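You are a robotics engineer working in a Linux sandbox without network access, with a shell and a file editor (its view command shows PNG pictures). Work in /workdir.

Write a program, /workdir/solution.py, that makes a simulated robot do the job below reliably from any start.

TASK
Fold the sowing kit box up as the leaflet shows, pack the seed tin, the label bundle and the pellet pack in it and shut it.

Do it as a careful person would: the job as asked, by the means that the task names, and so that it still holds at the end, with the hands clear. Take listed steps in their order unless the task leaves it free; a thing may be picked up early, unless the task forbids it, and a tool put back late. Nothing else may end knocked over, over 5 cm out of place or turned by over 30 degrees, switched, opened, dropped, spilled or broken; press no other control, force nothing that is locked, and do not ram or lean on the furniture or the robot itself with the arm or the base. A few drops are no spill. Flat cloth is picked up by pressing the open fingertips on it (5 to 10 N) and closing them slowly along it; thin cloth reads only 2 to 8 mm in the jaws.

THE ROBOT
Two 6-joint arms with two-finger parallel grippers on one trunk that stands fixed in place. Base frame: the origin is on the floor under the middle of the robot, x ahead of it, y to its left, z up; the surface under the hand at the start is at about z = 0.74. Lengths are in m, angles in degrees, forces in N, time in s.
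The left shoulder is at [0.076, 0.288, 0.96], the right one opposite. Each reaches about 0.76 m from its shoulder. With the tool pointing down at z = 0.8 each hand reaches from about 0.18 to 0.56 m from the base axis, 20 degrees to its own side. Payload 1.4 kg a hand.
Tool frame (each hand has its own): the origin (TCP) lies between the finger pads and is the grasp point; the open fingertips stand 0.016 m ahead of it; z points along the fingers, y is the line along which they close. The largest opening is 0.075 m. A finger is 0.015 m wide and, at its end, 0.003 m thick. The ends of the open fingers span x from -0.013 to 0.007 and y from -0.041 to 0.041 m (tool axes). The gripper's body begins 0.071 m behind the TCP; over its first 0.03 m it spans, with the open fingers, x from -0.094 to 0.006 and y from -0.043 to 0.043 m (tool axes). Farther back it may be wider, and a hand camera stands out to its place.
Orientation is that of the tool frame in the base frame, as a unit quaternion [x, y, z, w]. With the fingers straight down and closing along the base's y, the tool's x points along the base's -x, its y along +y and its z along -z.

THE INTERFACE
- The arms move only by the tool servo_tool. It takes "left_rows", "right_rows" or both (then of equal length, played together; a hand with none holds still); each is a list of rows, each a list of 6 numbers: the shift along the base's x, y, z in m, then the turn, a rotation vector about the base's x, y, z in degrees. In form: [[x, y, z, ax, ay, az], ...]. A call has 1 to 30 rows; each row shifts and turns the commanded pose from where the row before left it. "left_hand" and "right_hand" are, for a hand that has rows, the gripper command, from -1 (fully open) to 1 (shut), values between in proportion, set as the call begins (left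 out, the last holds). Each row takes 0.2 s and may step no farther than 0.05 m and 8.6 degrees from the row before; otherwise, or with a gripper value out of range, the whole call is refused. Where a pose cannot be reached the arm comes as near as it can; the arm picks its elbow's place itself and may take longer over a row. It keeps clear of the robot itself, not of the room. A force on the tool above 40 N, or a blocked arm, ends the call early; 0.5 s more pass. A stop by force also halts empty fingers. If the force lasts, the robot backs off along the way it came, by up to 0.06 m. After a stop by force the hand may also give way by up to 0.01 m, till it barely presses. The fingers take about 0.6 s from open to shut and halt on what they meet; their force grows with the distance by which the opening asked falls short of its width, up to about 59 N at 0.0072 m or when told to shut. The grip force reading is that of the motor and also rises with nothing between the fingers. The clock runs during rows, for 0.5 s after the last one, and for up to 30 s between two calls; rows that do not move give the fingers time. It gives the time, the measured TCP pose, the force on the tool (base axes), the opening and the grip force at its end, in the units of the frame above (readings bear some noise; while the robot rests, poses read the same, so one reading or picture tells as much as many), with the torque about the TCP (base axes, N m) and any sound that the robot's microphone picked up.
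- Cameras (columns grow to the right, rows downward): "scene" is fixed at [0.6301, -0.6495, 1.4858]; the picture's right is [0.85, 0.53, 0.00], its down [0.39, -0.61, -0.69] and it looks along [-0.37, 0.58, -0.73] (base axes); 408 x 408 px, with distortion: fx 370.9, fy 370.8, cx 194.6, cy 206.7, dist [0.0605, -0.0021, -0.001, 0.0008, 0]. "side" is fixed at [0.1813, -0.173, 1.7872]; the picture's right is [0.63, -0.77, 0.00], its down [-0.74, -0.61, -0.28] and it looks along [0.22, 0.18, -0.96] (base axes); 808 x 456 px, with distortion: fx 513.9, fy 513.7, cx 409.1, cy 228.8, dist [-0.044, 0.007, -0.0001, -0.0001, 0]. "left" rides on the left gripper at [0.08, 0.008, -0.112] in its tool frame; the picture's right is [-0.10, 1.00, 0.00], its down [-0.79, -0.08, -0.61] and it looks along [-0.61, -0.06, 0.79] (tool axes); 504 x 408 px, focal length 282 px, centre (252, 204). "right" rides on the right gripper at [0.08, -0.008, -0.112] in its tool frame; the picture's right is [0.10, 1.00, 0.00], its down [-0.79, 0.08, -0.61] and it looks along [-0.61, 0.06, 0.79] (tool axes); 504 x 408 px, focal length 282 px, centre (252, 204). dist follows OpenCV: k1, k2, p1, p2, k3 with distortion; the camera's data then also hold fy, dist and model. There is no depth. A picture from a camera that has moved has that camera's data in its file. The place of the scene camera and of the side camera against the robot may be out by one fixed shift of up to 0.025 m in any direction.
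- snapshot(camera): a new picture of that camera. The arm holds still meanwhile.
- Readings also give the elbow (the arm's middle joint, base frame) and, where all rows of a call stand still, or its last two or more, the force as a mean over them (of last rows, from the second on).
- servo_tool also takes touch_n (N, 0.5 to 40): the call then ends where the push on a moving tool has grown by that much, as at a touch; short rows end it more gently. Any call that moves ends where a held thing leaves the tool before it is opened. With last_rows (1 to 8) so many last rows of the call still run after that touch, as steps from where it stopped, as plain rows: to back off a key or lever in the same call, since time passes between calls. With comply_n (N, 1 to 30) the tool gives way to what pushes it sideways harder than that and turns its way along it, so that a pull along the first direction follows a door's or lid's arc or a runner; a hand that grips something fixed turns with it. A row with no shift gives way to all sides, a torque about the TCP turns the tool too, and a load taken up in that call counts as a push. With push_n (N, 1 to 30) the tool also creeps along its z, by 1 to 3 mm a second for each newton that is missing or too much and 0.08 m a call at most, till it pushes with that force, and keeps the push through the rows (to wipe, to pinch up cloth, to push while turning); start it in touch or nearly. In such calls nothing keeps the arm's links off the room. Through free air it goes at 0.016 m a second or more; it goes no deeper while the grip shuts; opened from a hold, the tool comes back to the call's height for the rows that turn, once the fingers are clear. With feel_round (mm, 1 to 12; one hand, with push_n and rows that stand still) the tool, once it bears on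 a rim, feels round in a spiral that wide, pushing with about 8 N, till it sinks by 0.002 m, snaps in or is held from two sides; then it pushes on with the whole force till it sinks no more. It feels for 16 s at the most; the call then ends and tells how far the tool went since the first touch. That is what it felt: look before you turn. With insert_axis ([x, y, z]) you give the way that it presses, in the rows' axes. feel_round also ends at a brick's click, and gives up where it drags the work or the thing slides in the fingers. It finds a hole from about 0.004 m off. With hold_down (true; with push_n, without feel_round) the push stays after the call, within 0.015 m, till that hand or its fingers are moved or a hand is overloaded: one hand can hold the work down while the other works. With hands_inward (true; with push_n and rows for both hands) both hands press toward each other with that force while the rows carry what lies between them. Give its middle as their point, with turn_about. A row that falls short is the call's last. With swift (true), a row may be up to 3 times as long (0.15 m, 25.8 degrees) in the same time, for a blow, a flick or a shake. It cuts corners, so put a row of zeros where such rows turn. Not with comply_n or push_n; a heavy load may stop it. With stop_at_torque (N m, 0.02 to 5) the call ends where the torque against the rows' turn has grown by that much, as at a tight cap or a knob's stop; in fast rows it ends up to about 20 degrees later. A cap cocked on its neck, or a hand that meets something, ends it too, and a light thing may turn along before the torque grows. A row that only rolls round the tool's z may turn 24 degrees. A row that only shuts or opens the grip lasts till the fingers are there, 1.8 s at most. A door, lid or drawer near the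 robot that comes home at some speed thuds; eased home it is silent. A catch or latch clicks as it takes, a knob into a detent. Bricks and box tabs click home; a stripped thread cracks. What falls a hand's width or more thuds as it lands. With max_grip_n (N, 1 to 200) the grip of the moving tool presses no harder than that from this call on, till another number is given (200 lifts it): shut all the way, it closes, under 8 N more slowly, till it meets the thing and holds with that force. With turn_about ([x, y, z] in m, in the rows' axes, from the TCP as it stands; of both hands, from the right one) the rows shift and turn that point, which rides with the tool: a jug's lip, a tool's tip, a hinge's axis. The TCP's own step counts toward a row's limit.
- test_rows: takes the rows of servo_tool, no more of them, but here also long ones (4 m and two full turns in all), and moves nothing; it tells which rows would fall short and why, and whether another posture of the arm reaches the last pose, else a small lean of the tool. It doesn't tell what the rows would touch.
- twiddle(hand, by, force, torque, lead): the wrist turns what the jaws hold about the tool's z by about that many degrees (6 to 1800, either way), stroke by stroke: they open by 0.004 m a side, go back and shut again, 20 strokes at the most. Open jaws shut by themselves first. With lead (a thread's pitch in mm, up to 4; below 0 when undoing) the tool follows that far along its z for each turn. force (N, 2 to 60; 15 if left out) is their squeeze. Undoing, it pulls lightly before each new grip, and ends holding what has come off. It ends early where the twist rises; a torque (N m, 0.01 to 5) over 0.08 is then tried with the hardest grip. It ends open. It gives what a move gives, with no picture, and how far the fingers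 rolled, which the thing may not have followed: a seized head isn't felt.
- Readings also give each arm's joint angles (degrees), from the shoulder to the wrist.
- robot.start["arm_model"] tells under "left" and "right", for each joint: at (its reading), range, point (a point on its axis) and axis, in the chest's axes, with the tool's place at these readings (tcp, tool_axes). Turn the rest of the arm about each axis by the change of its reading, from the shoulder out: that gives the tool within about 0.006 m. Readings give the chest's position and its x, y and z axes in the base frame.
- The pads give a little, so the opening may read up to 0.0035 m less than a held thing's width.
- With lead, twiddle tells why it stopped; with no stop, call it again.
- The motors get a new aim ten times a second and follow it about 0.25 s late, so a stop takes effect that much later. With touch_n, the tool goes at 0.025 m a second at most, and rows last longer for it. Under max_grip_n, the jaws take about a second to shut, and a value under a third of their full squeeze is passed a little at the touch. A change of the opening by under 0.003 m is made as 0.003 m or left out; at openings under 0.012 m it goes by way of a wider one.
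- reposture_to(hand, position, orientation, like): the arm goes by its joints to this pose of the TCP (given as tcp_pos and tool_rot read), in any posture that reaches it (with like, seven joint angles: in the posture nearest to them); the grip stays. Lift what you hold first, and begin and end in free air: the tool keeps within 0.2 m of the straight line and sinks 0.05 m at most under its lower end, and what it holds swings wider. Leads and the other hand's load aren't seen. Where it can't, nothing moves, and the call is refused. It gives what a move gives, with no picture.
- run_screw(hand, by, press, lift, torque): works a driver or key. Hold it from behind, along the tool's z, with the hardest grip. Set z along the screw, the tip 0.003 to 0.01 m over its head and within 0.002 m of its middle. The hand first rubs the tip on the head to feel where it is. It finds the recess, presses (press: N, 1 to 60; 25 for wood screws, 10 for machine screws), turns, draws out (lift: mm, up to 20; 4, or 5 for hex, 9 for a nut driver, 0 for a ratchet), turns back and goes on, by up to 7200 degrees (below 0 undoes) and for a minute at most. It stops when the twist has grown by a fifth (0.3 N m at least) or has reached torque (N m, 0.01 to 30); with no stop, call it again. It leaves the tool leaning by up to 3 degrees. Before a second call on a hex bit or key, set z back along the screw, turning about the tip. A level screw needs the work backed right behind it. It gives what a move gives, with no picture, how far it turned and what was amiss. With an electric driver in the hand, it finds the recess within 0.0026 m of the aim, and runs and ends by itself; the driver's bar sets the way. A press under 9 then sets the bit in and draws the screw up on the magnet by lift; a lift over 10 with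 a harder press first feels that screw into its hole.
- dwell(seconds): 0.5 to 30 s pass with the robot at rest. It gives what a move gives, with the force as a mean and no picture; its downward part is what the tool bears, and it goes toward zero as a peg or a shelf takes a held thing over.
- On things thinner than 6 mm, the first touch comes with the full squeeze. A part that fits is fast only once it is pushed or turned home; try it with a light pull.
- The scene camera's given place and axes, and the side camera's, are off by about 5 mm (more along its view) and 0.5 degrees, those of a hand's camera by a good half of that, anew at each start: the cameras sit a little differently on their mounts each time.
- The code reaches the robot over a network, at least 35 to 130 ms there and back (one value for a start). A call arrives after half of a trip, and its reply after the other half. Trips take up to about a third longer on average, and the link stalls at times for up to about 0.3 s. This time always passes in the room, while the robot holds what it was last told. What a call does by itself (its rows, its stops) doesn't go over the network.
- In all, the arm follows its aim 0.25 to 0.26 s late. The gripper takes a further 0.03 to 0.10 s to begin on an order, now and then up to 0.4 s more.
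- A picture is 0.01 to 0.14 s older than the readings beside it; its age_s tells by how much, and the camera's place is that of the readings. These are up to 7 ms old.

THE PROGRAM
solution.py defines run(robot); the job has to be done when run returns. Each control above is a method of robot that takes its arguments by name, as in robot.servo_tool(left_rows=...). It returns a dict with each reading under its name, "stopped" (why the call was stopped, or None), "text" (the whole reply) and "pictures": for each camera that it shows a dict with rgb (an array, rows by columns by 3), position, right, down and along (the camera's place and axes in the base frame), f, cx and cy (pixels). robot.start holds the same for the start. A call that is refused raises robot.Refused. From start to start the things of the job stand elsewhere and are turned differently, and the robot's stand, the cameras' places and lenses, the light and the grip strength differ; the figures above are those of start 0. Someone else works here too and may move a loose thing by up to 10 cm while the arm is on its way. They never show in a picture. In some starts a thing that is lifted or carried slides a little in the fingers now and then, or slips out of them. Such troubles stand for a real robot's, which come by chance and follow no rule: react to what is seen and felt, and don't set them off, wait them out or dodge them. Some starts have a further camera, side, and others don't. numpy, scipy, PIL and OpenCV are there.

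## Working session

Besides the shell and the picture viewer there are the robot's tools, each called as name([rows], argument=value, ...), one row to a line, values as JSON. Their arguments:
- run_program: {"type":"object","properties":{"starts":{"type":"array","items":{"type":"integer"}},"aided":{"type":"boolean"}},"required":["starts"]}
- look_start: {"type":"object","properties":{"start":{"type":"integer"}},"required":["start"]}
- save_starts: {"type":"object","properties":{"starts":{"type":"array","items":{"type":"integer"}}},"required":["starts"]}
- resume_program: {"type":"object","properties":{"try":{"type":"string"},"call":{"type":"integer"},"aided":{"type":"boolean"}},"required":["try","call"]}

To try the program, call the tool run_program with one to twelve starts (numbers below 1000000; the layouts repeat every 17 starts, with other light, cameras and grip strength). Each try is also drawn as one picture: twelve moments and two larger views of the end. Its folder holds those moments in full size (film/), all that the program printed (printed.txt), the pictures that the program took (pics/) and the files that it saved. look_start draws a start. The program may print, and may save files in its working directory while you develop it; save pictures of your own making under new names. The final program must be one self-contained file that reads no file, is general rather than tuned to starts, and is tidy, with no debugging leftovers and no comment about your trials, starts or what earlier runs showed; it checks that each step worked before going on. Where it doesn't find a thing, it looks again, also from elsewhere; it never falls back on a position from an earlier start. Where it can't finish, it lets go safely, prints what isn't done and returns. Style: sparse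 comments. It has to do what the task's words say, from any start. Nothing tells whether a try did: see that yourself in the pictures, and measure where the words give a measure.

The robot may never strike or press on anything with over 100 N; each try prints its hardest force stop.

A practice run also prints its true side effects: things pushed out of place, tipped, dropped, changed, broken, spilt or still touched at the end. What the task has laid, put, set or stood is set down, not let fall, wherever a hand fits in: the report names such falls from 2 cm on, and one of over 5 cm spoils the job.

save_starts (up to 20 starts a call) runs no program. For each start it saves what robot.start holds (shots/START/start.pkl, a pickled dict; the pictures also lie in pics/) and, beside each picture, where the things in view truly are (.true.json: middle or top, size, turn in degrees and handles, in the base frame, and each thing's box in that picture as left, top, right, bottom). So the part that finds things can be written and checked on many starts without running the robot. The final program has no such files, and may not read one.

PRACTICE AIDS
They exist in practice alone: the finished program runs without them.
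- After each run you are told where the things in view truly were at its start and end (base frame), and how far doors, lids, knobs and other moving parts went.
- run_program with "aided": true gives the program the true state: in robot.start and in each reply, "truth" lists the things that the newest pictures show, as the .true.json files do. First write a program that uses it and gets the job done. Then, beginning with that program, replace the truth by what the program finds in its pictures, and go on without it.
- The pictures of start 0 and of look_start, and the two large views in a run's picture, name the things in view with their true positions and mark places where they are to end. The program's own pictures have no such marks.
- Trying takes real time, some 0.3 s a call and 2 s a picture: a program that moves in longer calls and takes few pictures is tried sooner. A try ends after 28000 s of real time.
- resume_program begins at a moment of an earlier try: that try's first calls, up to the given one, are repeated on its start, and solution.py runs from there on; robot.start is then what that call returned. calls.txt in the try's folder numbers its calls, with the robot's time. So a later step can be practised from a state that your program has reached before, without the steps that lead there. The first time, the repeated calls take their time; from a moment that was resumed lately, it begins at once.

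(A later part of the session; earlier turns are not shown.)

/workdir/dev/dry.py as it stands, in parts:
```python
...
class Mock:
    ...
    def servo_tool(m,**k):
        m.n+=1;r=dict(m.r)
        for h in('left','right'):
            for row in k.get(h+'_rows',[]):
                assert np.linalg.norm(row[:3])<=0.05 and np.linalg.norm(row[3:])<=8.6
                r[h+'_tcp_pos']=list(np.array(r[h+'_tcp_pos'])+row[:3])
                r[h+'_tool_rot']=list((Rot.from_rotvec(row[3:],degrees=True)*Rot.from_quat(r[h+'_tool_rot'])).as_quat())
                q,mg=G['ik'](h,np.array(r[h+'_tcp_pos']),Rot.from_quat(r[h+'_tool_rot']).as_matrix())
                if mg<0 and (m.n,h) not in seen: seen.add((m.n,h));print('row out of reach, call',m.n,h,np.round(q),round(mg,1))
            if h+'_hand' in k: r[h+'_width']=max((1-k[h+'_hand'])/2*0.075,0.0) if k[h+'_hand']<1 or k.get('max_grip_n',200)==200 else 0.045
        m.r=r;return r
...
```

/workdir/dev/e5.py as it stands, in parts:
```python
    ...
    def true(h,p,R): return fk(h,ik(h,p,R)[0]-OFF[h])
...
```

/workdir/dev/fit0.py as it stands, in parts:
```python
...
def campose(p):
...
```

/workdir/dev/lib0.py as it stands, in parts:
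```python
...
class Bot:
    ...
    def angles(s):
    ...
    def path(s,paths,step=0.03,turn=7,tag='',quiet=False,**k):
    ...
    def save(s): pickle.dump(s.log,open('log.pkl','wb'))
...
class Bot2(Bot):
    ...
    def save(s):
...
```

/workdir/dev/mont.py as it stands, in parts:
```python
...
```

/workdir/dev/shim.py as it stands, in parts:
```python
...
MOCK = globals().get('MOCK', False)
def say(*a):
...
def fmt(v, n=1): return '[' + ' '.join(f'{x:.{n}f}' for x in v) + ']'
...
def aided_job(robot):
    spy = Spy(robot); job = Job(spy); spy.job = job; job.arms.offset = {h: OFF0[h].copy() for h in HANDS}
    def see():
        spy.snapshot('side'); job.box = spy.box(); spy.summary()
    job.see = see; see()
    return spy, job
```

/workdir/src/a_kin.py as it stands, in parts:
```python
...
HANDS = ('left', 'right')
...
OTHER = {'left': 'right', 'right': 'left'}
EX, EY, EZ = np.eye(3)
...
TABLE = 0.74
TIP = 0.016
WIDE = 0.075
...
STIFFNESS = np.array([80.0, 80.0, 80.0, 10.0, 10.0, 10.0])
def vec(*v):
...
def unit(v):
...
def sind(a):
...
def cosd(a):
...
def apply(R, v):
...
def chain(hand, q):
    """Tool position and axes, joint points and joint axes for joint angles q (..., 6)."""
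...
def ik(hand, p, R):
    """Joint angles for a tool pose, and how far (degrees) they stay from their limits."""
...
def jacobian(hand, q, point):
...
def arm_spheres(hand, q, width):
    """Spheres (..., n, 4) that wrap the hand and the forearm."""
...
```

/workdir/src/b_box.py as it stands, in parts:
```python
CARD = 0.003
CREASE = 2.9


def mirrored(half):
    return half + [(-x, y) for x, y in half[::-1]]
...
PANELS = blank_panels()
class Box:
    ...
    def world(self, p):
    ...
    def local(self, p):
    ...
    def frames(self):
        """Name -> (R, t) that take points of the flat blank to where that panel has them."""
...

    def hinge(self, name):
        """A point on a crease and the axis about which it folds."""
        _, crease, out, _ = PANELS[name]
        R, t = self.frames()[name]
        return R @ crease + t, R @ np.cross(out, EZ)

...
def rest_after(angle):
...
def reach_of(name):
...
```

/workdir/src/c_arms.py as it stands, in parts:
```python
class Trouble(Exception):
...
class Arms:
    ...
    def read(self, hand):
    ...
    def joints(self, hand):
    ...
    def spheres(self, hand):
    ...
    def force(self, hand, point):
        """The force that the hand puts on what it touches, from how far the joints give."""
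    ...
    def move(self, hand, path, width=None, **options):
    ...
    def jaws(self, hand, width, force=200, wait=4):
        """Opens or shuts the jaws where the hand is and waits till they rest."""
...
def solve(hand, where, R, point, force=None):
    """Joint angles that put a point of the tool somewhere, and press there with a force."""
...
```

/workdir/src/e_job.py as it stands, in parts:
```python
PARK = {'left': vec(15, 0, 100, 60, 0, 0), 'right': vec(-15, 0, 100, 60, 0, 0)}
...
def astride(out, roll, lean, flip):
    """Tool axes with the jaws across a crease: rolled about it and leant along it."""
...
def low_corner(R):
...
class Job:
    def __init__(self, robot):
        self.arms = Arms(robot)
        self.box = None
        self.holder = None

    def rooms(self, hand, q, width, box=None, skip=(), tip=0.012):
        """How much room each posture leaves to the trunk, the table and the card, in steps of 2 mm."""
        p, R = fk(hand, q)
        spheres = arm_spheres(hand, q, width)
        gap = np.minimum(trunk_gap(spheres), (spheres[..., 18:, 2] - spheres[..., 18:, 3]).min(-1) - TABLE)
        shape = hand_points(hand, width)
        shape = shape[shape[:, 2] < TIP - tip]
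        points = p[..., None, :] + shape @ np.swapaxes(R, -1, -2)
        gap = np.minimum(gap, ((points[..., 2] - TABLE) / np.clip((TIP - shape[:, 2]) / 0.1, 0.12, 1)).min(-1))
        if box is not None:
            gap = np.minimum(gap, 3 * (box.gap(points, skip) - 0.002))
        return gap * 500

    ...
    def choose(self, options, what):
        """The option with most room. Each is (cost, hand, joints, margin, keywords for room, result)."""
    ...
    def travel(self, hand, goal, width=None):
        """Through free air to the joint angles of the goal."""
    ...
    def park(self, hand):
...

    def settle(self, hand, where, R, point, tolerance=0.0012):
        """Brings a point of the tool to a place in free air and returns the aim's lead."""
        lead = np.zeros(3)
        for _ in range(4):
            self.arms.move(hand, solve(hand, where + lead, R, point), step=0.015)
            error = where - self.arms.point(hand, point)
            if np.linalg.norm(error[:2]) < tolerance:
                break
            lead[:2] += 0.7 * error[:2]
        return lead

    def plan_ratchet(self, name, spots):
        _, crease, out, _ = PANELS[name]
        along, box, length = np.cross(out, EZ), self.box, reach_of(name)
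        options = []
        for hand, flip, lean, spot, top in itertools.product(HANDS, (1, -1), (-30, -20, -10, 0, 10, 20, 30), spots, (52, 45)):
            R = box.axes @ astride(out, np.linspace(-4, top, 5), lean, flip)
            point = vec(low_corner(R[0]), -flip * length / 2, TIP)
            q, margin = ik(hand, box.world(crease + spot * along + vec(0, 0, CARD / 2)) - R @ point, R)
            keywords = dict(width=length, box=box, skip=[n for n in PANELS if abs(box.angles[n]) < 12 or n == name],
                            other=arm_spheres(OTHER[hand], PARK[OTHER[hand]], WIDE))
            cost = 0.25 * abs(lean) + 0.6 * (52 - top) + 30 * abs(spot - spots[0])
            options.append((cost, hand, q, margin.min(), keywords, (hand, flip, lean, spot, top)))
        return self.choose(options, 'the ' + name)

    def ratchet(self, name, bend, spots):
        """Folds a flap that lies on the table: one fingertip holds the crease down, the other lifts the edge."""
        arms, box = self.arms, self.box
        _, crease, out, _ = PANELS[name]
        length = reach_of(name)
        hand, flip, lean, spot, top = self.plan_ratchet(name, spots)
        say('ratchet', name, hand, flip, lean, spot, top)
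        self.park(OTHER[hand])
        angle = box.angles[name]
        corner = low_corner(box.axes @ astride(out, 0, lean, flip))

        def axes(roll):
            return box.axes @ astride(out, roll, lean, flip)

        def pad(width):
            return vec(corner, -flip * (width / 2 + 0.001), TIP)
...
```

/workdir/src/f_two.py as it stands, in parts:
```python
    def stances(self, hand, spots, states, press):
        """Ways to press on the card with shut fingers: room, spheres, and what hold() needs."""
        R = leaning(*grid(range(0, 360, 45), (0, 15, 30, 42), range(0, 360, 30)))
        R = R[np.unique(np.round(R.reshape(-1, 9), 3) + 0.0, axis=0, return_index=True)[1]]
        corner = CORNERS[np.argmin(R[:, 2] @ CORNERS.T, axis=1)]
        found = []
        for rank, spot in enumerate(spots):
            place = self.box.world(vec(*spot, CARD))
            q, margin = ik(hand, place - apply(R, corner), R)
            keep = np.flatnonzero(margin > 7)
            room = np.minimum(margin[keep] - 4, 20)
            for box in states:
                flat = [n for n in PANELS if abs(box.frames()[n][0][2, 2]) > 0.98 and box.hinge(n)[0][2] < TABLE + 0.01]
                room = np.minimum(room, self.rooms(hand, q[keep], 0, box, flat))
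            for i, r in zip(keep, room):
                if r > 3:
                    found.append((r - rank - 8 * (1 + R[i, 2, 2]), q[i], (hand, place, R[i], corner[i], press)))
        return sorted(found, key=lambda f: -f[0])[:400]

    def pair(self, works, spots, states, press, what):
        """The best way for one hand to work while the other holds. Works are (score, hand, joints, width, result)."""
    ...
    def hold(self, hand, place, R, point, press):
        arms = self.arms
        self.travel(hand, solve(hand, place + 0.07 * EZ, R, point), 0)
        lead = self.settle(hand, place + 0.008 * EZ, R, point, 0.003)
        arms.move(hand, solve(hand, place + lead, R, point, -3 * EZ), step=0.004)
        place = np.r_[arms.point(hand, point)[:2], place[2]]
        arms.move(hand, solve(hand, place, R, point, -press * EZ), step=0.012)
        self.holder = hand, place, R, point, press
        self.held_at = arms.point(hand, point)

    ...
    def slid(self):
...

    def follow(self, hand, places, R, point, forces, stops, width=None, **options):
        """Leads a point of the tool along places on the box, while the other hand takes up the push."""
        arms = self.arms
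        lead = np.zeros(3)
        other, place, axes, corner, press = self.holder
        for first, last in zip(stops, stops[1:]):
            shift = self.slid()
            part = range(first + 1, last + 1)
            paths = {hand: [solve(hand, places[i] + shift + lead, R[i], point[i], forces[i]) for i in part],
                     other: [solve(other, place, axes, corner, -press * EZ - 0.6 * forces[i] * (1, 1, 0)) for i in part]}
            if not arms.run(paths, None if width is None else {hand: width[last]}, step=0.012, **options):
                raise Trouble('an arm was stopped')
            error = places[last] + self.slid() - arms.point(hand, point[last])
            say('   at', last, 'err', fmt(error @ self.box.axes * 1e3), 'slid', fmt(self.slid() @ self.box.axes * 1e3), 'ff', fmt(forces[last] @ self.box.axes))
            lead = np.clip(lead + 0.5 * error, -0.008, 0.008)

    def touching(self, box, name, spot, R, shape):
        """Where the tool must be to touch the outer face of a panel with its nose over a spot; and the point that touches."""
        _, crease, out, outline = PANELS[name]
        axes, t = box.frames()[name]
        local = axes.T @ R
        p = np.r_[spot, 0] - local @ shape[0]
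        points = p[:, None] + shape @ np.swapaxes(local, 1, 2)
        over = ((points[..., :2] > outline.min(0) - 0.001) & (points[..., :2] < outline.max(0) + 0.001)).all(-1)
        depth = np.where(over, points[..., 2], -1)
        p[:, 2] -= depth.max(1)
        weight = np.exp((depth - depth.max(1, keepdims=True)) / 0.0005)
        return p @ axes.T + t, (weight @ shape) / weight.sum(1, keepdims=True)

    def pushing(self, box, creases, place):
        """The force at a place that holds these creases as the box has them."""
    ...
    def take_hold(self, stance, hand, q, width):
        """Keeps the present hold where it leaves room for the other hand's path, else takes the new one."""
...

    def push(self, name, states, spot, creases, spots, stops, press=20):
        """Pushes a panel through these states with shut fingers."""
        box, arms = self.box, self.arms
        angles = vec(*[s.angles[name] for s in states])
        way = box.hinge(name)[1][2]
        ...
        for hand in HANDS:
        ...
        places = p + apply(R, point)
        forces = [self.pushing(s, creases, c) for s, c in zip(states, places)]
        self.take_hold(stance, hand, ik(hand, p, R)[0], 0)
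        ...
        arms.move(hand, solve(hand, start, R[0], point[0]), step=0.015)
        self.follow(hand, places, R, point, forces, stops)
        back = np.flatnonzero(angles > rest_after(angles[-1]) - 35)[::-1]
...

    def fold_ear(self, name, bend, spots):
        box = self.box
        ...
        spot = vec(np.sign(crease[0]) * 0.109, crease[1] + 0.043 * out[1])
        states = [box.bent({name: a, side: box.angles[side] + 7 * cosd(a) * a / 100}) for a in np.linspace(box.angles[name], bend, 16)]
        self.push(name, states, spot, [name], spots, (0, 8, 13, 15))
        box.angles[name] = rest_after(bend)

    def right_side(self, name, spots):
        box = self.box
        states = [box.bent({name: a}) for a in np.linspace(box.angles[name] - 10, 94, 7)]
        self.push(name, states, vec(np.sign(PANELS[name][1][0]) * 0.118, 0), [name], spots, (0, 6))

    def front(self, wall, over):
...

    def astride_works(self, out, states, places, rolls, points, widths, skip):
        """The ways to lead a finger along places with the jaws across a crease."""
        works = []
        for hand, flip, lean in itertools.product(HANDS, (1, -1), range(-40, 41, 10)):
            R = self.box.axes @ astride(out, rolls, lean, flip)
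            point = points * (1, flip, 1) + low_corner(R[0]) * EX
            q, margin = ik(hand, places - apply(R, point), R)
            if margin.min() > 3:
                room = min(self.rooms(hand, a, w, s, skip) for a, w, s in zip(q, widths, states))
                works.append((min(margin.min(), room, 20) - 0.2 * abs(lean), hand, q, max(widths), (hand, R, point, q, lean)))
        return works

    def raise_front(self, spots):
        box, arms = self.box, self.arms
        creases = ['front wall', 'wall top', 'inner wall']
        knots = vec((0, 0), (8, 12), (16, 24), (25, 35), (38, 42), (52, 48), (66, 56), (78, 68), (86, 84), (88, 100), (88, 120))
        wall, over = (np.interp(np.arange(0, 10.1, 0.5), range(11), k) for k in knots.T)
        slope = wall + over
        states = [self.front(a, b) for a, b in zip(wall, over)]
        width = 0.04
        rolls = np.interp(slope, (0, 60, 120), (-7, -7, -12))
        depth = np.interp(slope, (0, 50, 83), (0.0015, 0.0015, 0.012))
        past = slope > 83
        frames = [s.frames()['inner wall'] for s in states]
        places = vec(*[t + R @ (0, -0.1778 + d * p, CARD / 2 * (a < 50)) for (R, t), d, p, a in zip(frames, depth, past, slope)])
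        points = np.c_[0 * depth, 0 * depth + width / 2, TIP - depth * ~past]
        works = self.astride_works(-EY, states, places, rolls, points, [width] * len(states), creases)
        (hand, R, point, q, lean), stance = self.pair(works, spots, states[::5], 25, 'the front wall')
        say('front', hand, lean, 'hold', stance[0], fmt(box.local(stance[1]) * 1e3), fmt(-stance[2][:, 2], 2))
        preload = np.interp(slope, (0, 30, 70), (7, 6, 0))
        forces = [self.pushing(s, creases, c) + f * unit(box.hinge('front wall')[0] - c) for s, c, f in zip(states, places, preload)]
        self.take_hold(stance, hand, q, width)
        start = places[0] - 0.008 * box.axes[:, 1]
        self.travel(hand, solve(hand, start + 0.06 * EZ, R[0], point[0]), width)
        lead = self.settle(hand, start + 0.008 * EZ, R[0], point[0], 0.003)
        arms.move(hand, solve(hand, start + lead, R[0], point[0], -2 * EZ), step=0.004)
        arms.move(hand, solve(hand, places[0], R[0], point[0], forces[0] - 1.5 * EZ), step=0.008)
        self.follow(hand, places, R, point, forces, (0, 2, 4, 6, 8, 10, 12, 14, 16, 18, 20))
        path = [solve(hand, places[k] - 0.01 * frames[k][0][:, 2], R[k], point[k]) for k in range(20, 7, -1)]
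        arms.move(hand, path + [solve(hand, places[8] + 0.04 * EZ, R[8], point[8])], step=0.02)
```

```bash
cd /workdir; cat > dev/fr.py <<'E'
import pickle,sys,numpy as np
exec(open('src/a_kin.py').read())
np.set_printoptions(precision=2,suppress=True,linewidth=170)
for run in sys.argv[1:]:
    rec=pickle.load(open(run+'/rec.pkl','rb'))
    for h in HANDS:
        r=[x for x in rec if x[0]==h]
        a0,m0,a1,m1=[np.array([x[i] for x in r]) for i in (1,2,3,4)]
        e=a1-m1;d=a1-a0;dm=m1-m0
        print(run,h)
        p,R,P,A=chain(h,m1)
        for j in range(6):
            mv=np.abs(dm[:,j])>0.25
            lever=np.cross(A[:,j],(p+R@vec(-.03,0,-.1))-P[:,j])[:,2]
            X=np.c_[np.sign(dm[:,j]),np.ones(len(r)),lever,np.sign(dm[:,j])*np.abs(lever)][mv]
            if j==0: X=X[:,:2]
            c=np.linalg.lstsq(X,e[mv,j],rcond=None)[0]
            c2=np.linalg.lstsq(X[:,:3],e[mv,j],rcond=None)[0]
            print('  j',j,'n',mv.sum(),c,'res',round((X@c-e[mv,j]).std(),3),'|',c2,round((X[:,:3]@c2-e[mv,j]).std(),3),'lever',np.array([lever.min(),lever.max()]))
E
python dev/fr.py runs/022_start0 runs/022_start4
```

```text
runs/022_start0 left
  j 0 n 63 [ 0.1  -0.15] res 0.136 | [ 0.1  -0.15] 0.136 lever [-0. -0.]
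  j 1 n 45 [-0.13 -0.22 -0.7   1.2 ] res 0.164 | [ 0.3  -0.04 -0.2 ] 0.169 lever [-0.42 -0.28]
  j 2 n 59 [ 0.28 -0.43 -0.55 -0.88] res 0.256 | [ 0.08 -0.43 -0.57] 0.258 lever [-0.29 -0.16]
  j 3 n 59 [-0.01  0.22  1.44  1.17] res 0.254 | [0.03 0.22 1.68] 0.255 lever [-0.09  0.04]
  j 4 n 56 [ 0.16  0.04 -2.5  -1.4 ] res 0.149 | [ 0.14  0.03 -2.08] 0.15 lever [-0.    0.04]
  j 5 n 53 [  0.15   0.12  -5.13 -15.12] res 0.152 | [ 0.11  0.13 -4.72] 0.157 lever [-0.01  0.01]
runs/022_start0 right
  j 0 n 60 [0.08 0.07] res 0.142 | [0.08 0.07] 0.142 lever [0. 0.]
  j 1 n 51 [ 0.01  0.08 -0.07  0.82] res 0.166 | [ 0.26  0.04 -0.21] 0.173 lever [-0.42 -0.22]
  j 2 n 59 [-0.15  0.09  1.23  1.05] res 0.227 | [0.08 0.06 1.15] 0.229 lever [-0.25 -0.15]
  j 3 n 60 [ 0.06 -0.05  2.06  1.06] res 0.212 | [ 0.08 -0.05  2.15] 0.212 lever [-0.02  0.04]
  j 4 n 55 [ 0.16  0.06 -1.41 -1.7 ] res 0.117 | [ 0.13  0.06 -1.33] 0.119 lever [-0.05  0.03]
  j 5 n 61 [ 0.12 -0.13 33.04  9.89] res 0.17 | [ 0.13 -0.13 33.21] 0.17 lever [-0.  0.]
runs/022_start4 left
  j 0 n 59 [ 0.1  -0.18] res 0.121 | [ 0.1  -0.18] 0.121 lever [-0. -0.]
  j 1 n 45 [0.25 0.14 0.48 0.04] res 0.19 | [0.26 0.14 0.5 ] 0.19 lever [-0.42 -0.28]
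  j 2 n 59 [ 0.18 -0.47 -1.16 -0.4 ] res 0.366 | [ 0.09 -0.47 -1.17] 0.366 lever [-0.29 -0.16]
  j 3 n 56 [0.04 0.18 0.84 0.28] res 0.303 | [0.05 0.18 0.89] 0.304 lever [-0.09  0.04]
  j 4 n 57 [ 0.14  0.03 -1.57  1.9 ] res 0.149 | [ 0.16  0.04 -1.87] 0.151 lever [-0.    0.04]
  j 5 n 57 [  0.18   0.11 -13.13 -15.78] res 0.155 | [  0.13   0.12 -12.19] 0.16 lever [-0.01  0.01]
runs/022_start4 right
  j 0 n 64 [0.09 0.06] res 0.124 | [0.09 0.06] 0.124 lever [0. 0.]
  j 1 n 48 [0.   0.15 0.28 0.75] res 0.151 | [0.23 0.09 0.08] 0.158 lever [-0.42 -0.22]
  j 2 n 56 [ 0.34  0.54  2.78 -1.15] res 0.194 | [0.1  0.53 2.68] 0.196 lever [-0.25 -0.15]
  j 3 n 63 [ 0.08 -0.15  1.61 -0.58] res 0.196 | [ 0.07 -0.15  1.57] 0.196 lever [-0.02  0.04]
  j 4 n 53 [0.1  0.   0.72 1.21] res 0.124 | [0.12 0.01 0.71] 0.125 lever [-0.05  0.03]
  j 5 n 61 [ 0.09 -0.03 18.33  5.69] res 0.159 | [ 0.1  -0.03 18.31] 0.159 lever [-0.  0.]
```

```bash
cd /workdir; python - <<'E'
s=open('src/e_job.py').read()
a=s.index('    def settle(')
s=s[:a]+'''    def settle(self, hand, where, R, point, tolerance=0.0012):
        """Brings a point of the tool to a place in free air and returns the aim's lead."""
        lead = np.zeros(3)
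        for _ in range(5):
            self.arms.move(hand, solve(hand, where + lead, R, point), step=0.015)
            error = where - self.arms.point(hand, point)
            if np.linalg.norm(error * (1, 1, 0.4)) < tolerance:
                break
            lead += 0.6 * error
        return lead

    def plan_ratchet(self, name, spots, tops):
        _, crease, out, _ = PANELS[name]
        along, box, length = np.cross(out, EZ), self.box, reach_of(name)
        options = []
        for hand, flip, lean, spot, top in itertools.product(HANDS, (1, -1), range(-30, 31, 10), spots, tops):
            R = box.axes @ astride(out, np.linspace(-4, top + 3, 5), lean, flip)
            point = vec(low_corner(R[0]), -flip * 0.03, TIP)
            q, margin = ik(hand, box.world(crease + spot * along - 0.015 * out + vec(0, 0, CARD / 2)) - R @ point, R)
            if margin.min() > 2:
                keywords = dict(width=0.06, box=box, skip=box.flat() + [name], other=arm_spheres(OTHER[hand], PARK[OTHER[hand]], WIDE))
                cost = 0.25 * abs(lean) + 0.6 * (tops[0] - top) + 30 * abs(spot - spots[0]) + 2 * max(20 - most_press(hand, q[0], point), 0)
                options.append((cost, hand, q, margin.min(), keywords, (hand, flip, lean, spot, top)))
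        return self.choose(options, 'the ' + name)

    def ratchet(self, name, spots, tops, lift_only=False):
        """Folds a flap that lies on the table: one fingertip holds the card down, the other carries the edge over."""
        arms, box = self.arms, self.box
        _, crease, out, _ = PANELS[name]
        length = reach_of(name)
        hand, flip, lean, spot, top = self.plan_ratchet(name, spots, tops)
        say('ratchet', name, hand, flip, lean, spot, top)
        self.park(OTHER[hand])
        corner = low_corner(box.axes @ astride(out, 0, lean, flip))
        outward = box.axes @ out
        hinge = box.world(crease + spot * np.cross(out, EZ) + vec(0, 0, CARD / 2))

        def axes(roll):
            return box.axes @ astride(out, roll, lean, flip)

        def pad(width):
            return vec(corner, -flip * (width / 2 + 0.001), TIP)

        def at(place, roll, width, press=0.0):
            return pressing(hand, place, axes(roll), pad(width), press)

        def anchor():
            return np.r_[arms.point(hand, pad(arms.width(hand)))[:2], TABLE + CARD]

        for stroke in range(5):
            angle = box.angles[name]
            span = length * cosd(angle) + CARD * sind(angle)
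            inset = 0.0035 if lift_only else min(0.022, WIDE - 0.013 - span)
            width = min(span + inset + 0.012, WIDE)
            level = -np.degrees((CARD + 0.001) / width) if angle < 5 else 0
            squeeze = 16 if angle < 5 else 12
            place = hinge - inset * outward
            if stroke == 0:
                self.travel(hand, at(place + 0.07 * EZ, level, width), width)
            arms.move(hand, at(place + 0.02 * EZ, level, width), width, max_grip_n=200)
            lead = self.settle(hand, place + 0.008 * EZ, axes(level), pad(width))
            arms.move(hand, at(place + lead, level, width, 2), step=0.004)
            place = anchor()
            arms.move(hand, at(place, level, width, 22), step=0.012)
            arms.move(hand, at(place, level, span + inset, 22), 0, step=0.002, max_grip_n=squeeze)
            held = arms.jaws(hand, 0, squeeze, wait=2)
            say('  shut', round(held * 1e3, 1), 'expected', round((span + inset) * 1e3, 1))
            place = anchor()
            for roll in np.linspace(level, top, 8)[1:]:
                arms.move(hand, at(place, roll, arms.width(hand) - 0.001, 22), turn=3)
            over = arms.jaws(hand, 0, squeeze, wait=2) < inset + 0.008
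            if over:
                for roll in (top, top + 3):
                    arms.move(hand, at(place, roll, arms.width(hand), 20), turn=3)
                for roll in np.linspace(top, 0, 4)[1:]:
                    arms.move(hand, at(place, roll, arms.width(hand), 16), turn=4)
                hinge = anchor() + (arms.width(hand) - 0.001) * outward
                arms.move(hand, at(anchor(), 0, 0.06, 6), 0.06, step=0.004, max_grip_n=200)
                arms.move(hand, at(hinge - 0.02 * outward + 0.07 * EZ, 0, 0.06), step=0.012)
                box.angles[name] = rest_after(90 + top)
                return
            bent = top + np.degrees(np.arcsin(min((inset * sind(top) + length * sind(angle)) / length, 1)))
            box.angles[name] = rest_after(bent)
            hinge = anchor() + inset * outward
            arms.move(hand, at(anchor(), top, WIDE, 5), WIDE, step=0.003, max_grip_n=200)
            arms.move(hand, [at(hinge - inset * outward + 0.03 * EZ, a, WIDE) for a in np.linspace(top, 0, 9)])
            if lift_only:
                return
        raise Trouble(f'the {name} did not fold')
'''
s=s.replace('''        if box is not None:
            gap =''','''        gap = np.minimum(gap, self.leaflet.gap(spheres))
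        if box is not None:
            gap =''')
s=s.replace("        self.holder = None\n","        self.holder = None\n        self.leaflet = None\n",1)
open('src/e_job.py','w').write(s)

s=open('src/c_arms.py').read()
s+='''

def most_press(hand, q, point):
    """The hardest push down that keeps the aim near enough to the tool for the arm not to count as blocked."""
    J = jacobian(hand, q, point)
    return 0.085 / np.linalg.norm(J @ (J[2] / STIFFNESS))


def pressing(hand, where, R, point, press, push=0):
    press = min(press, most_press(hand, solve(hand, where, R, point), point))
    return solve(hand, where, R, point, push - press * EZ)
'''
open('src/c_arms.py','w').write(s)

s=open('src/b_box.py').read()
s=s.replace('''    def hinge(self, name):''','''    def flat(self):
        """The panels that lie on the table."""
        return [n for n, (R, t) in self.frames().items() if R[2, 2] > 0.97 and (R @ PANELS[n][1] + t)[2] < TABLE + 0.01]

    def hinge(self, name):''')
s+='''

class Leaflet:
    """The leaflet's stand, as a board that leans back from the line between its two front feet."""

    def __init__(self, right, left):
        self.middle, self.half = (right + left) / 2, np.linalg.norm(left - right) / 2
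        along = unit(left - right)
        self.axes = np.c_[np.cross(along, EZ), along, EZ]

    def gap(self, spheres):
        x, y, z = np.moveaxis((spheres[..., :3] - self.middle) @ self.axes, -1, 0)
        out = np.stack([z * sind(LEAFLET_LEAN) - x * cosd(LEAFLET_LEAN), np.abs(y) - self.half, z - LEAFLET_HEIGHT], -1)
        return (np.linalg.norm(np.maximum(out, 0), axis=-1) + np.minimum(out.max(-1), 0) - spheres[..., 3]).min(-1)
'''
s=s.replace("CREASE = 2.9\n","CREASE = 2.9\nLEAFLET_LEAN = 15.0\nLEAFLET_HEIGHT = 0.27\n")
open('src/b_box.py','w').write(s)
E
python - <<'E'
import pickle,glob,json
for f in glob.glob('/workdir/runs/021_start0/log.pkl'):
    for cam,name,r in pickle.load(open(f,'rb')):
        for t in r['truth']:
            if 'leaflet' in t['name']: print(t)
import os
for s in range(17):
  for f in glob.glob(f'/workdir/shots/{s}/pics/*.true.json'):
    for t in json.load(open(f))['things']:
        if 'leaflet' in t['name']: print(s,f[-16:],t)
E
cat dev/top.py; cat dev/fit0.py
```

```text
import sys;sys.path.insert(0,'dev')
from fit0 import *
res=0.0035
tiles=[]
for s in range(17):
    st=pickle.load(open(f'shots/{s}/start.pkl','rb'));p=st['pictures']['side'];t,R=campose(p)
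    xs=np.arange(0.95,0.0,-res);ys=np.arange(0.7,-0.5,-res)
    Y,X=np.meshgrid(ys,xs);P=np.c_[X.ravel(),Y.ravel(),np.full(X.size,0.74)]
    uv=project(p,P,t,R)-0.5
    o=cv2.remap(p['rgb'],uv[:,0].reshape(X.shape).astype('f4'),uv[:,1].reshape(X.shape).astype('f4'),cv2.INTER_LINEAR)
    for x in (0.2,0.4,0.6):
        for y in (-0.3,0,0.3): cv2.circle(o,(int((0.7-y)/res),int((0.95-x)/res)),2,(255,0,0),-1)
    cv2.putText(o,str(s),(4,18),0,0.6,(255,255,0),2);tiles.append(o)
tiles+= [tiles[0]*0]*3
Image.fromarray(np.vstack([np.hstack(tiles[i*5:i*5+5]) for i in range(4)])).save('pics/m.png')
import sys,pickle,json;sys.path.insert(0,'dev')
from lib0 import *
from scipy.ndimage import map_coordinates,gaussian_filter
def campose(p):
    R=np.c_[p['right'],p['down'],p['along']];U,_,V=np.linalg.svd(R);return np.array(p['position'],float),U@V
def project(p,P,t,R):
    c=(P-t)@R;x=c[:,0]/c[:,2];y=c[:,1]/c[:,2]
    if 'dist' in p:
        k1,k2,p1,p2,k3=p['dist'];r=x*x+y*y;g=1+k1*r+k2*r*r+k3*r**3
        x,y=x*g+2*p1*x*y+p2*(r+2*x*x),y*g+p1*(r+2*y*y)+2*p2*x*y
    return np.c_[p['f']*x+p['cx'],p.get('fy',p['f'])*y+p['cy']]
def ortho(p,t,R,bp,res=0.00025,z=0.743,X=(-0.15,0.15),Y=(-0.2,0.33)):
    xs=np.arange(*X,res);ys=np.arange(*Y,res)
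    Yg,Xg=np.meshgrid(ys,xs)
    P=np.c_[Xg.ravel(),Yg.ravel(),np.zeros(Xg.size)]@rot('z',np.degrees(bp[2])).T+[bp[0],bp[1],z]
    uv=project(p,P,t,R)-0.5
    uv[((P-t)@R)[:,2]<0.01]=-10
    return cv2.remap(p['rgb'],uv[:,0].reshape(Xg.shape).astype('f4'),uv[:,1].reshape(Xg.shape).astype('f4'),cv2.INTER_CUBIC)
if __name__=='__main__':
    L=pickle.load(open('runs/003_start0/log.pkl','rb'));bp=json.load(open('dev/poses.json'))[0]
    out=[]
    for c,n,r in L:
        if n in('side','l01'):
            p=r['pictures'][c];o=ortho(p,*campose(p),bp,res=0.000333)
            for x in np.arange(-0.14,0.15,0.02): cv2.line(o,(0,int(round((x+0.15)/0.000333))),(2000,int(round((x+0.15)/0.000333))),(255,255,255) if abs(x)>1e-6 else (255,0,0),1)
            for y in np.arange(-0.18,0.33,0.02): cv2.line(o,(int(round((y+0.2)/0.000333)),0),(int(round((y+0.2)/0.000333)),2000),(255,255,255) if abs(y)>1e-6 else (255,0,0),1)
            out.append(o)
    Image.fromarray(np.vstack(out)).save('pics/m.png')
```

```bash
cd /workdir; python - <<'E'
from PIL import Image
a=Image.open('shots/0/pics/000_scene.png').resize((816,816),Image.LANCZOS)
b=Image.open('runs/021_start0/pics/'+sorted(__import__('os').listdir('runs/021_start0/pics'))[-1]) if 0 else Image.open('shots/0/pics/000_side.png')
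b=b.crop((250,0,658,300)).resize((816,600),Image.LANCZOS)
W=Image.new('RGB',(1632,816));W.paste(a,(0,0));W.paste(b,(816,0));W.save('pics/m.png')
E
python dev/mont.py pics/m1.png 6 0.66 $(for s in $(seq 0 16); do echo shots/$s/pics/000_scene.png; done)
```

```text
(no output)
```

View /workdir/pics/m.png

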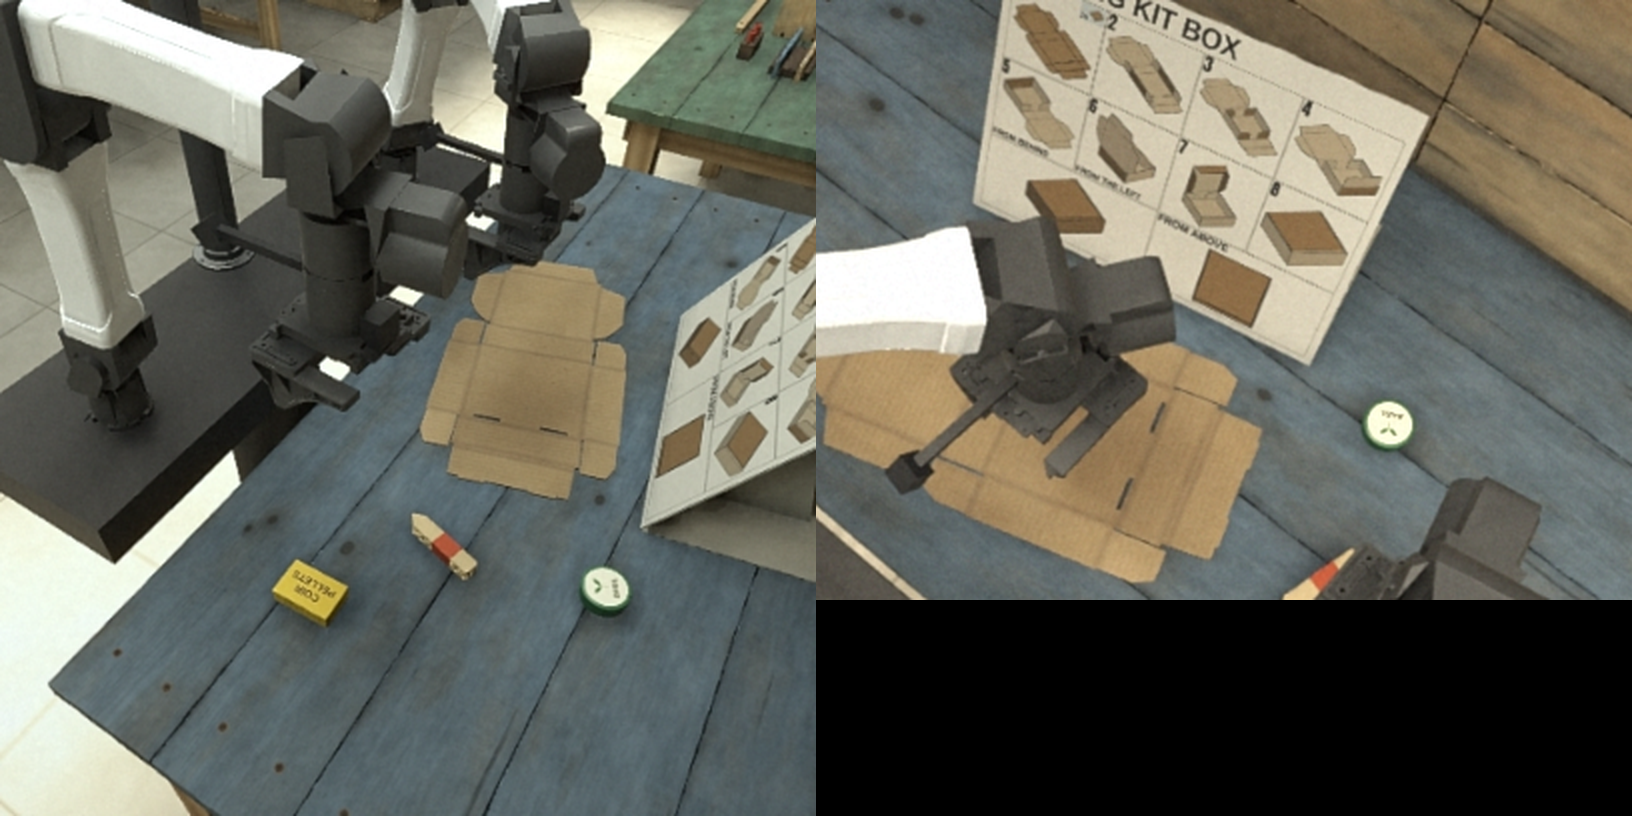

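View /workdir/pics/m1.png

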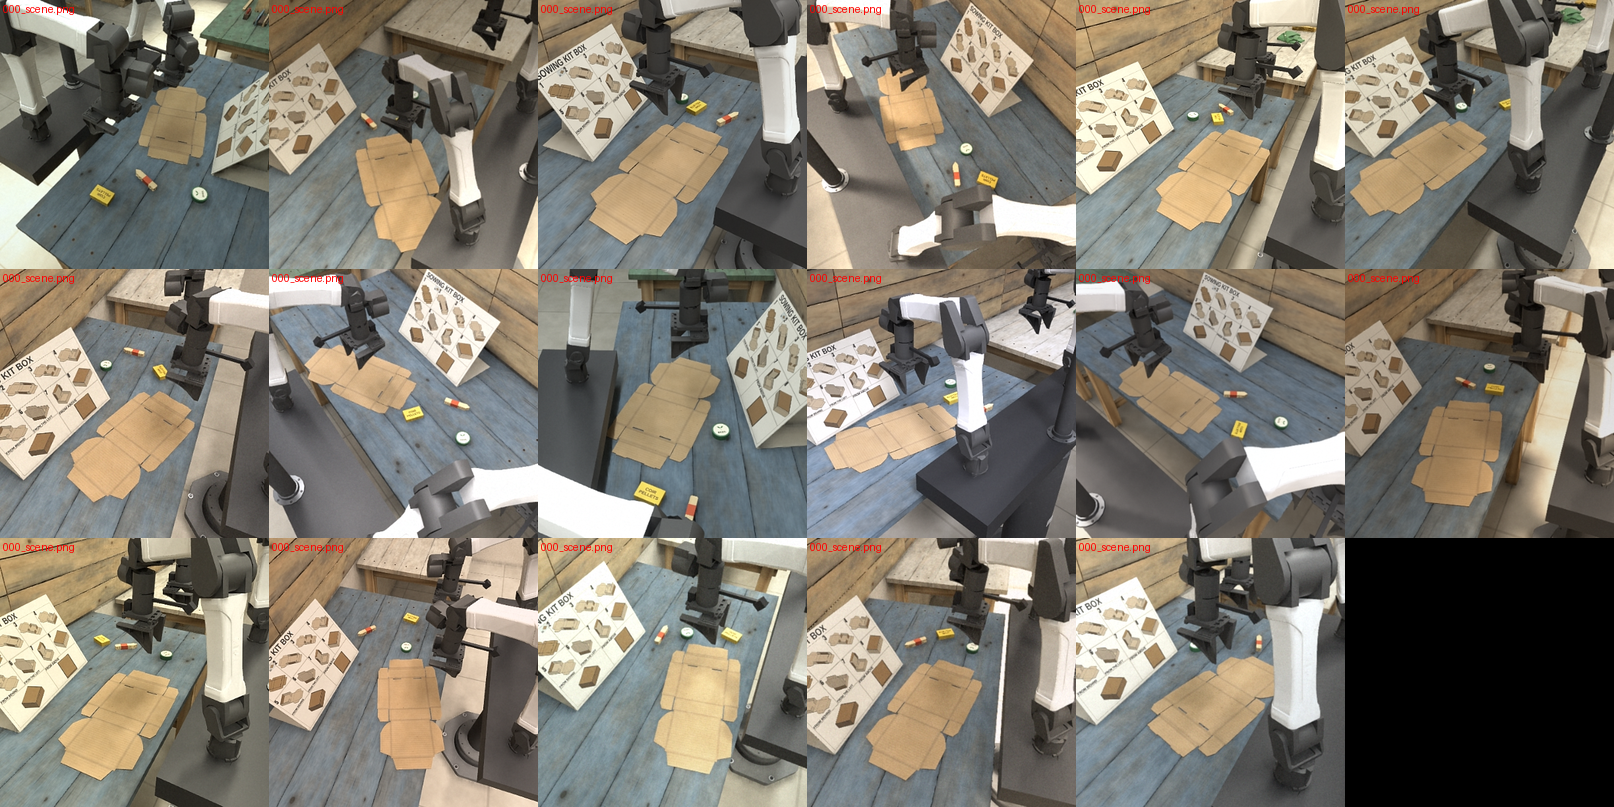

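```bash
cd /workdir; cat > dev/lf.py <<'E'
import sys;sys.path.insert(0,'dev')
from fit0 import *
st=pickle.load(open('shots/0/start.pkl','rb'))
def ray(p,u,v):
    t,R=campose(p);K=np.array([[p['f'],0,p['cx']],[0,p.get('fy',p['f']),p['cy']],[0,0,1]])
    x=cv2.undistortPoints(np.array([[[u,v]]],float),K,np.array(p['dist']))[0,0];return t,R@np.r_[x,1]
def onz(p,u,v,z=0.74):
    t,d=ray(p,u,v);return t+d*(z-t[2])/d[2]
S=st['pictures']['side'];C=st['pictures']['scene']
a=onz(S,329.5,102);b=onz(S,498,182);print(a,b,np.linalg.norm(a-b),onz(C,321,263.5),onz(C,340,157))
al=(a-b)/np.linalg.norm(a-b);t,d=ray(S,556,56);k=((b-t)@al)/(d@al);top=t+k*d;print(top,np.linalg.norm((top-b)[:2]),np.degrees(np.arctan2(np.linalg.norm((top-b)[:2]),top[2]-.74)))
E
python dev/lf.py
```

```text
[0.5343 0.3526 0.74  ] [ 0.6211 -0.0633  0.74  ] 0.4248194769424331 [ 0.6113 -0.0494  0.74  ] [0.5261 0.3718 0.74  ]
[ 0.6581 -0.0556  1.1516] 0.03781894447429401 5.249155657269524
```

```bash
cd /workdir; python - <<'E'
s=open('src/b_box.py').read()
s=s.replace("LEAFLET_LEAN = 15.0\nLEAFLET_HEIGHT = 0.27","LEAFLET_LEAN = 20.0\nLEAFLET_HEIGHT = 0.28")
open('src/b_box.py','w').write(s)
s=open('dev/shim.py').read()
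s=s.replace("    job.see = see; see()","    job.leaflet = Leaflet(vec(0.616, -0.056, TABLE), vec(0.530, 0.362, TABLE))\n    job.see = see; see()")
open('dev/shim.py','w').write(s)

s=open('src/f_two.py').read()
s=s.replace('''                flat = [n for n in PANELS if abs(box.frames()[n][0][2, 2]) > 0.98 and box.hinge(n)[0][2] < TABLE + 0.01]
                room = np.minimum(room, self.rooms(hand, q[keep], 0, box, flat))
''','''                room = np.minimum(room, self.rooms(hand, q[keep], 0, box, box.flat()))
''')
s=s.replace("found.append((r - rank - 8 * (1 + R[i, 2, 2]), q[i]","weak = max(press - most_press(hand, q[i], corner[i]), 0)\n                    found.append((r - rank - 8 * (1 + R[i, 2, 2]) - weak, q[i]")
s=s.replace("arms.move(hand, solve(hand, place, R, point, -press * EZ), step=0.012)","arms.move(hand, pressing(hand, place, R, point, press), step=0.012)")
a=s.index('    def follow('); b=s.index('    def touching(')
s=s[:a]+'''    def follow(self, hand, places, R, point, forces, widths=None, limit=16, **options):
        """Leads a point of the tool along places on the box, while the other hand takes up the push."""
        arms = self.arms
        other, place, axes, corner, press = self.holder
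        lead = np.zeros(6)
        for i in [*range(len(places)), -1]:
            felt = arms.force(hand, point[i])
            lead *= min(limit / np.linalg.norm(felt), 1)
            paths = {hand: [solve(hand, places[i] + self.slid(), R[i], point[i], forces[i]) + lead],
                     other: [pressing(other, place, axes, corner, press, -0.6 * felt * (1, 1, 0))]}
            if not arms.run(paths, None if widths is None else {hand: widths[i]}, step=0.012, **options):
                raise Trouble('an arm was stopped')
            error = places[i] + self.slid() - arms.point(hand, point[i])
            lead += 0.8 * (solve(hand, places[i] + self.slid(), R[i], point[i]) - arms.joints(hand))
            say('      err', fmt(error @ self.box.axes * 1e3, 0), 'slid', fmt(self.slid() @ self.box.axes * 1e3, 0), 'ff', fmt(forces[i] @ self.box.axes), 'felt', fmt(arms.force(hand, point[i]) @ self.box.axes))

'''+s[b:]
s=s.replace("def push(self, name, states, spot, creases, spots, stops, press=20)","def push(self, name, states, spot, creases, spots, press=20)")
s=s.replace("self.follow(hand, places, R, point, forces, stops)","self.follow(hand, places, R, point, forces)")
s=s.replace(", spots, (0, 8, 13, 15))",", spots)").replace(", spots, (0, 6))",", spots)")
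s=s.replace("np.linspace(box.angles[name], bend, 16)","np.linspace(box.angles[name], bend, 13)")
s=s.replace("forces = [self.pushing(s, creases, c) for s, c in zip(states, places)]","forces = [0.6 * self.pushing(s, creases, c) for s, c in zip(states, places)]")
s=s.replace("np.linspace(box.angles[name] - 10, 94, 7)","np.linspace(box.angles[name], 92, 5)")
a=s.index('    def astride_works(')
s=s[:a]+'''    def astride_works(self, out, states, places, rolls, points, widths, skip):
        """The ways to lead a finger along places with the jaws across a crease."""
        works = []
        for hand, flip, lean in itertools.product(HANDS, (1, -1), range(-40, 41, 10)):
            R = self.box.axes @ astride(out, rolls, lean, flip)
            point = points * (1, flip, 1) + low_corner(self.box.axes @ astride(out, 0, lean, flip)) * EX
            q, margin = ik(hand, places - apply(R, point), R)
            if margin.min() > 3:
                room = min(self.rooms(hand, a, w, s, skip) for a, w, s in zip(q, widths, states))
                works.append((min(margin.min(), room, 20) - 0.2 * abs(lean), hand, q, max(widths), (hand, R, point, q, lean)))
        return works

    def raise_front(self, spots):
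        box, arms = self.box, self.arms
        creases = ['front wall', 'wall top', 'inner wall']
        begun = box.angles['wall top'] + box.angles['inner wall']
        knots = vec((0, begun), (5, begun + 8), (14, begun + 16), (25, begun + 22), (38, 48), (52, 52), (66, 58), (78, 68), (86, 84), (88, 100), (88, 120))
        wall, over = (np.interp(np.arange(0, 10.1, 0.5), range(11), k) for k in knots.T)
        slope = wall + over
        states = [self.front(a, b) for a, b in zip(wall, over)]
        width, roll = 0.04, -28
        frames = [s.frames()['inner wall'] for s in states]
        edges = vec(*[t + R @ (0, -0.1778, 0) for R, t in frames])
        depth = np.minimum((edges[:, 2] - TABLE - 0.004) / cosd(roll), 0.014)
        past = slope > 90 + roll
        places = edges + (depth * past)[:, None] * vec(*[R[:, 1] for R, _ in frames])
        points = np.c_[0 * depth, 0 * depth + width / 2, TIP - depth * ~past]
        works = self.astride_works(-EY, states, places, 0 * slope + roll, points, [width] * len(states), creases)
        (hand, R, point, q, lean), stance = self.pair(works, spots, states[::5], 25, 'the front wall')
        say('front', hand, lean, 'hold', stance[0], fmt(box.local(stance[1]) * 1e3), fmt(-stance[2][:, 2], 2))
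        forces = [0.6 * self.pushing(s, creases, c) for s, c in zip(states, places)]
        self.take_hold(stance, hand, q, width)
        start = places[0] - 0.012 * box.axes[:, 1]
        self.travel(hand, solve(hand, start + 0.06 * EZ, R[0], point[0]), width)
        self.settle(hand, start + 0.002 * EZ, R[0], point[0], 0.002)
        self.follow(hand, places, R, point, forces)
        path = [solve(hand, places[k] - 0.01 * frames[k][0][:, 2], R[k], point[k]) for k in range(20, 7, -1)]
        arms.move(hand, path + [solve(hand, places[8] + 0.04 * EZ - 0.02 * box.axes[:, 1], R[8], point[8])], step=0.02)
'''
open('src/f_two.py','w').write(s)
E
cat > dev/t5.py <<'E'
def run(robot):
    spy,job=aided_job(robot)
    see=(lambda:None) if MOCK else job.see
    job.ratchet('inner wall',(0,-0.012,0.012),(55,48),lift_only=True);see()
    for name in ('left side','right side'):
        job.ratchet(name,(0,-0.03,0.03),(47,42));see()
    job.park('left');see()
E
sed -i 's/else 0.045$/else 0.025/' dev/dry.py
time ./mk dev/t5.py; grep -v '^#' /tmp/dry/out.txt
```

```text
row out of reach, call 80 left [-30. -10. 176.   6. -16. -38.] -0.7
row out of reach, call 81 left [-39. -37. 180.  23. -14. -30.] -5.4
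dry ok, calls 143
== box 406 93 16.3 
ratchet inner wall left -1 -20 0 55
  shut 25.0 expected 49.8
ratchet left side left -1 -20 0.03 42
  shut 25.0 expected 62.0
  shut 25.0 expected 62.0
  shut 25.0 expected 62.0
ratchet right side left 1 0 -0.03 47
  shut 25.0 expected 62.0
  shut 25.0 expected 62.0
  shut 25.0 expected 59.1
real	0m1.080s
user	0m1.198s
sys	0m0.050s
```

run_program(starts=[0], aided=true)

```text
start 0: the program ran to its end; ended at 205 s after 139 calls; force stops 0; side effects: none; picture: runs/023_start0/film.png
truly, at the start (base frame, m): sowing kit box middle [0.406, 0.093, 0.741], turned 16.0 degrees; seed tin middle [0.613, -0.158, 0.75], turned 118.0 degrees; sowing kit box inside top [0.406, 0.094, 0.743], turned 16.0 degrees; label bundle middle [0.431, -0.2, 0.749], turned -17.0 degrees; pellet pack middle [0.342, -0.332, 0.75], turned -178.0 degrees; sowing kit box left side middle [0.305, 0.063, 0.741], turned to -0.0 degrees (shut 90.0, open 0.0); sowing kit box left back ear middle [0.277, 0.159, 0.741], turned to 0.0 degrees (shut 90.0, open 0.0); sowing kit box left front ear middle [0.334, -0.036, 0.741], turned to -0.0 degrees (shut 90.0, open 0.0); sowing kit box back wall middle [0.378, 0.189, 0.741], turned to -0.0 degrees (shut 90.0, open 0.0); sowing kit box front wall middle [0.435, -0.004, 0.741], turned to -0.0 degrees (shut 90.0, open 0.0); sowing kit box wall top middle [0.442, -0.03, 0.741], turned to -0.0 degrees (shut 90.0, open 0.0); sowing kit box inner wall middle [0.45, -0.056, 0.741], turned to 0.0 degrees (shut 90.0, open 0.0); sowing kit box right side middle [0.508, 0.122, 0.741], turned to -0.0 degrees (shut 90.0, open 0.0); sowing kit box left lid wing middle [0.258, 0.257, 0.741],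 turned to 0.0 degrees (shut 90.0, open 0.0); sowing kit box lid middle [0.351, 0.281, 0.741], turned to 0.0 degrees (shut 90.0, open 0.0); sowing kit box right back ear middle [0.479, 0.218, 0.741], turned to 0.0 degrees (shut 90.0, open 0.0)
truly, at the end (base frame, m): sowing kit box middle [0.401, 0.094, 0.742], turned 16.0 degrees; seed tin middle [0.613, -0.158, 0.75], turned 118.0 degrees; sowing kit box inside top [0.4, 0.095, 0.743], turned 16.0 degrees; label bundle middle [0.431, -0.2, 0.749], turned -17.0 degrees; pellet pack middle [0.342, -0.332, 0.75], turned -178.0 degrees; sowing kit box lid flap middle [0.32, 0.369, 0.741], turned to -0.0 degrees (shut 90.0, open 0.0); sowing kit box lid middle [0.345, 0.282, 0.741], turned to 0.0 degrees (shut 90.0, open 0.0); sowing kit box right lid wing middle [0.436, 0.312, 0.742], turned to 0.4 degrees (shut 90.0, open 0.0); sowing kit box left lid wing middle [0.253, 0.258, 0.742], turned to 0.0 degrees (shut 90.0, open 0.0); sowing kit box back wall middle [0.372, 0.19, 0.742], turned to -0.0 degrees (shut 90.0, open 0.0); sowing kit box right back ear middle [0.473, 0.219, 0.745], turned to 0.7 degrees (shut 90.0, open 0.0); sowing kit box left back ear middle [0.286, 0.164, 0.764], turned to 0.2 degrees (shut 90.0, open 0.0); sowing kit box right side middle [0.502, 0.123, 0.745], turned to 7.6 degrees (shut 90.0, open 0.0); sowing kit box left side middle [0.314, 0.068, 0.764], turned to 69.4 degrees (shut 90.0, open 0.0); leaflet middle [0.672, 0.172, 0.873], turned -79.0 degrees; sowing kit box inner wall middle [0.444, -0.054, 0.751], turned to 22.7 degrees (shut 90.0, open 0.0)
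truly, parts that move: sowing kit box left side turns from 90 (shut) to 0 (open) degrees: -0 at the start, -0 to 122.8 on the way, 69.4 at the end; sowing kit box left back ear turns from 90 (shut) to 0 (open) degrees: 0 at the start, 0 to 0.3 on the way, 0.2 at the end; sowing kit box left front ear turns from 90 (shut) to 0 (open) degrees: -0 at the start, -0.5 to -0 on the way, -0.5 at the end; sowing kit box back wall turns from 90 (shut) to 0 (open) degrees: -0 at the start, -0 to 0.9 on the way, -0 at the end; sowing kit box front wall turns from 90 (shut) to 0 (open) degrees: -0 at the start, -0.3 to 0.5 on the way, 0.3 at the end; sowing kit box wall top turns from 90 (shut) to 0 (open) degrees: -0 at the start, -0.7 to 8 on the way, -0.5 at the end; sowing kit box inner wall turns from 90 (shut) to 0 (open) degrees: 0 at the start, 0 to 50.2 on the way, 22.7 at the end; sowing kit box right side turns from 90 (shut) to 0 (open) degrees: -0 at the start, -0 to 24.7 on the way, 7.6 at the end
```

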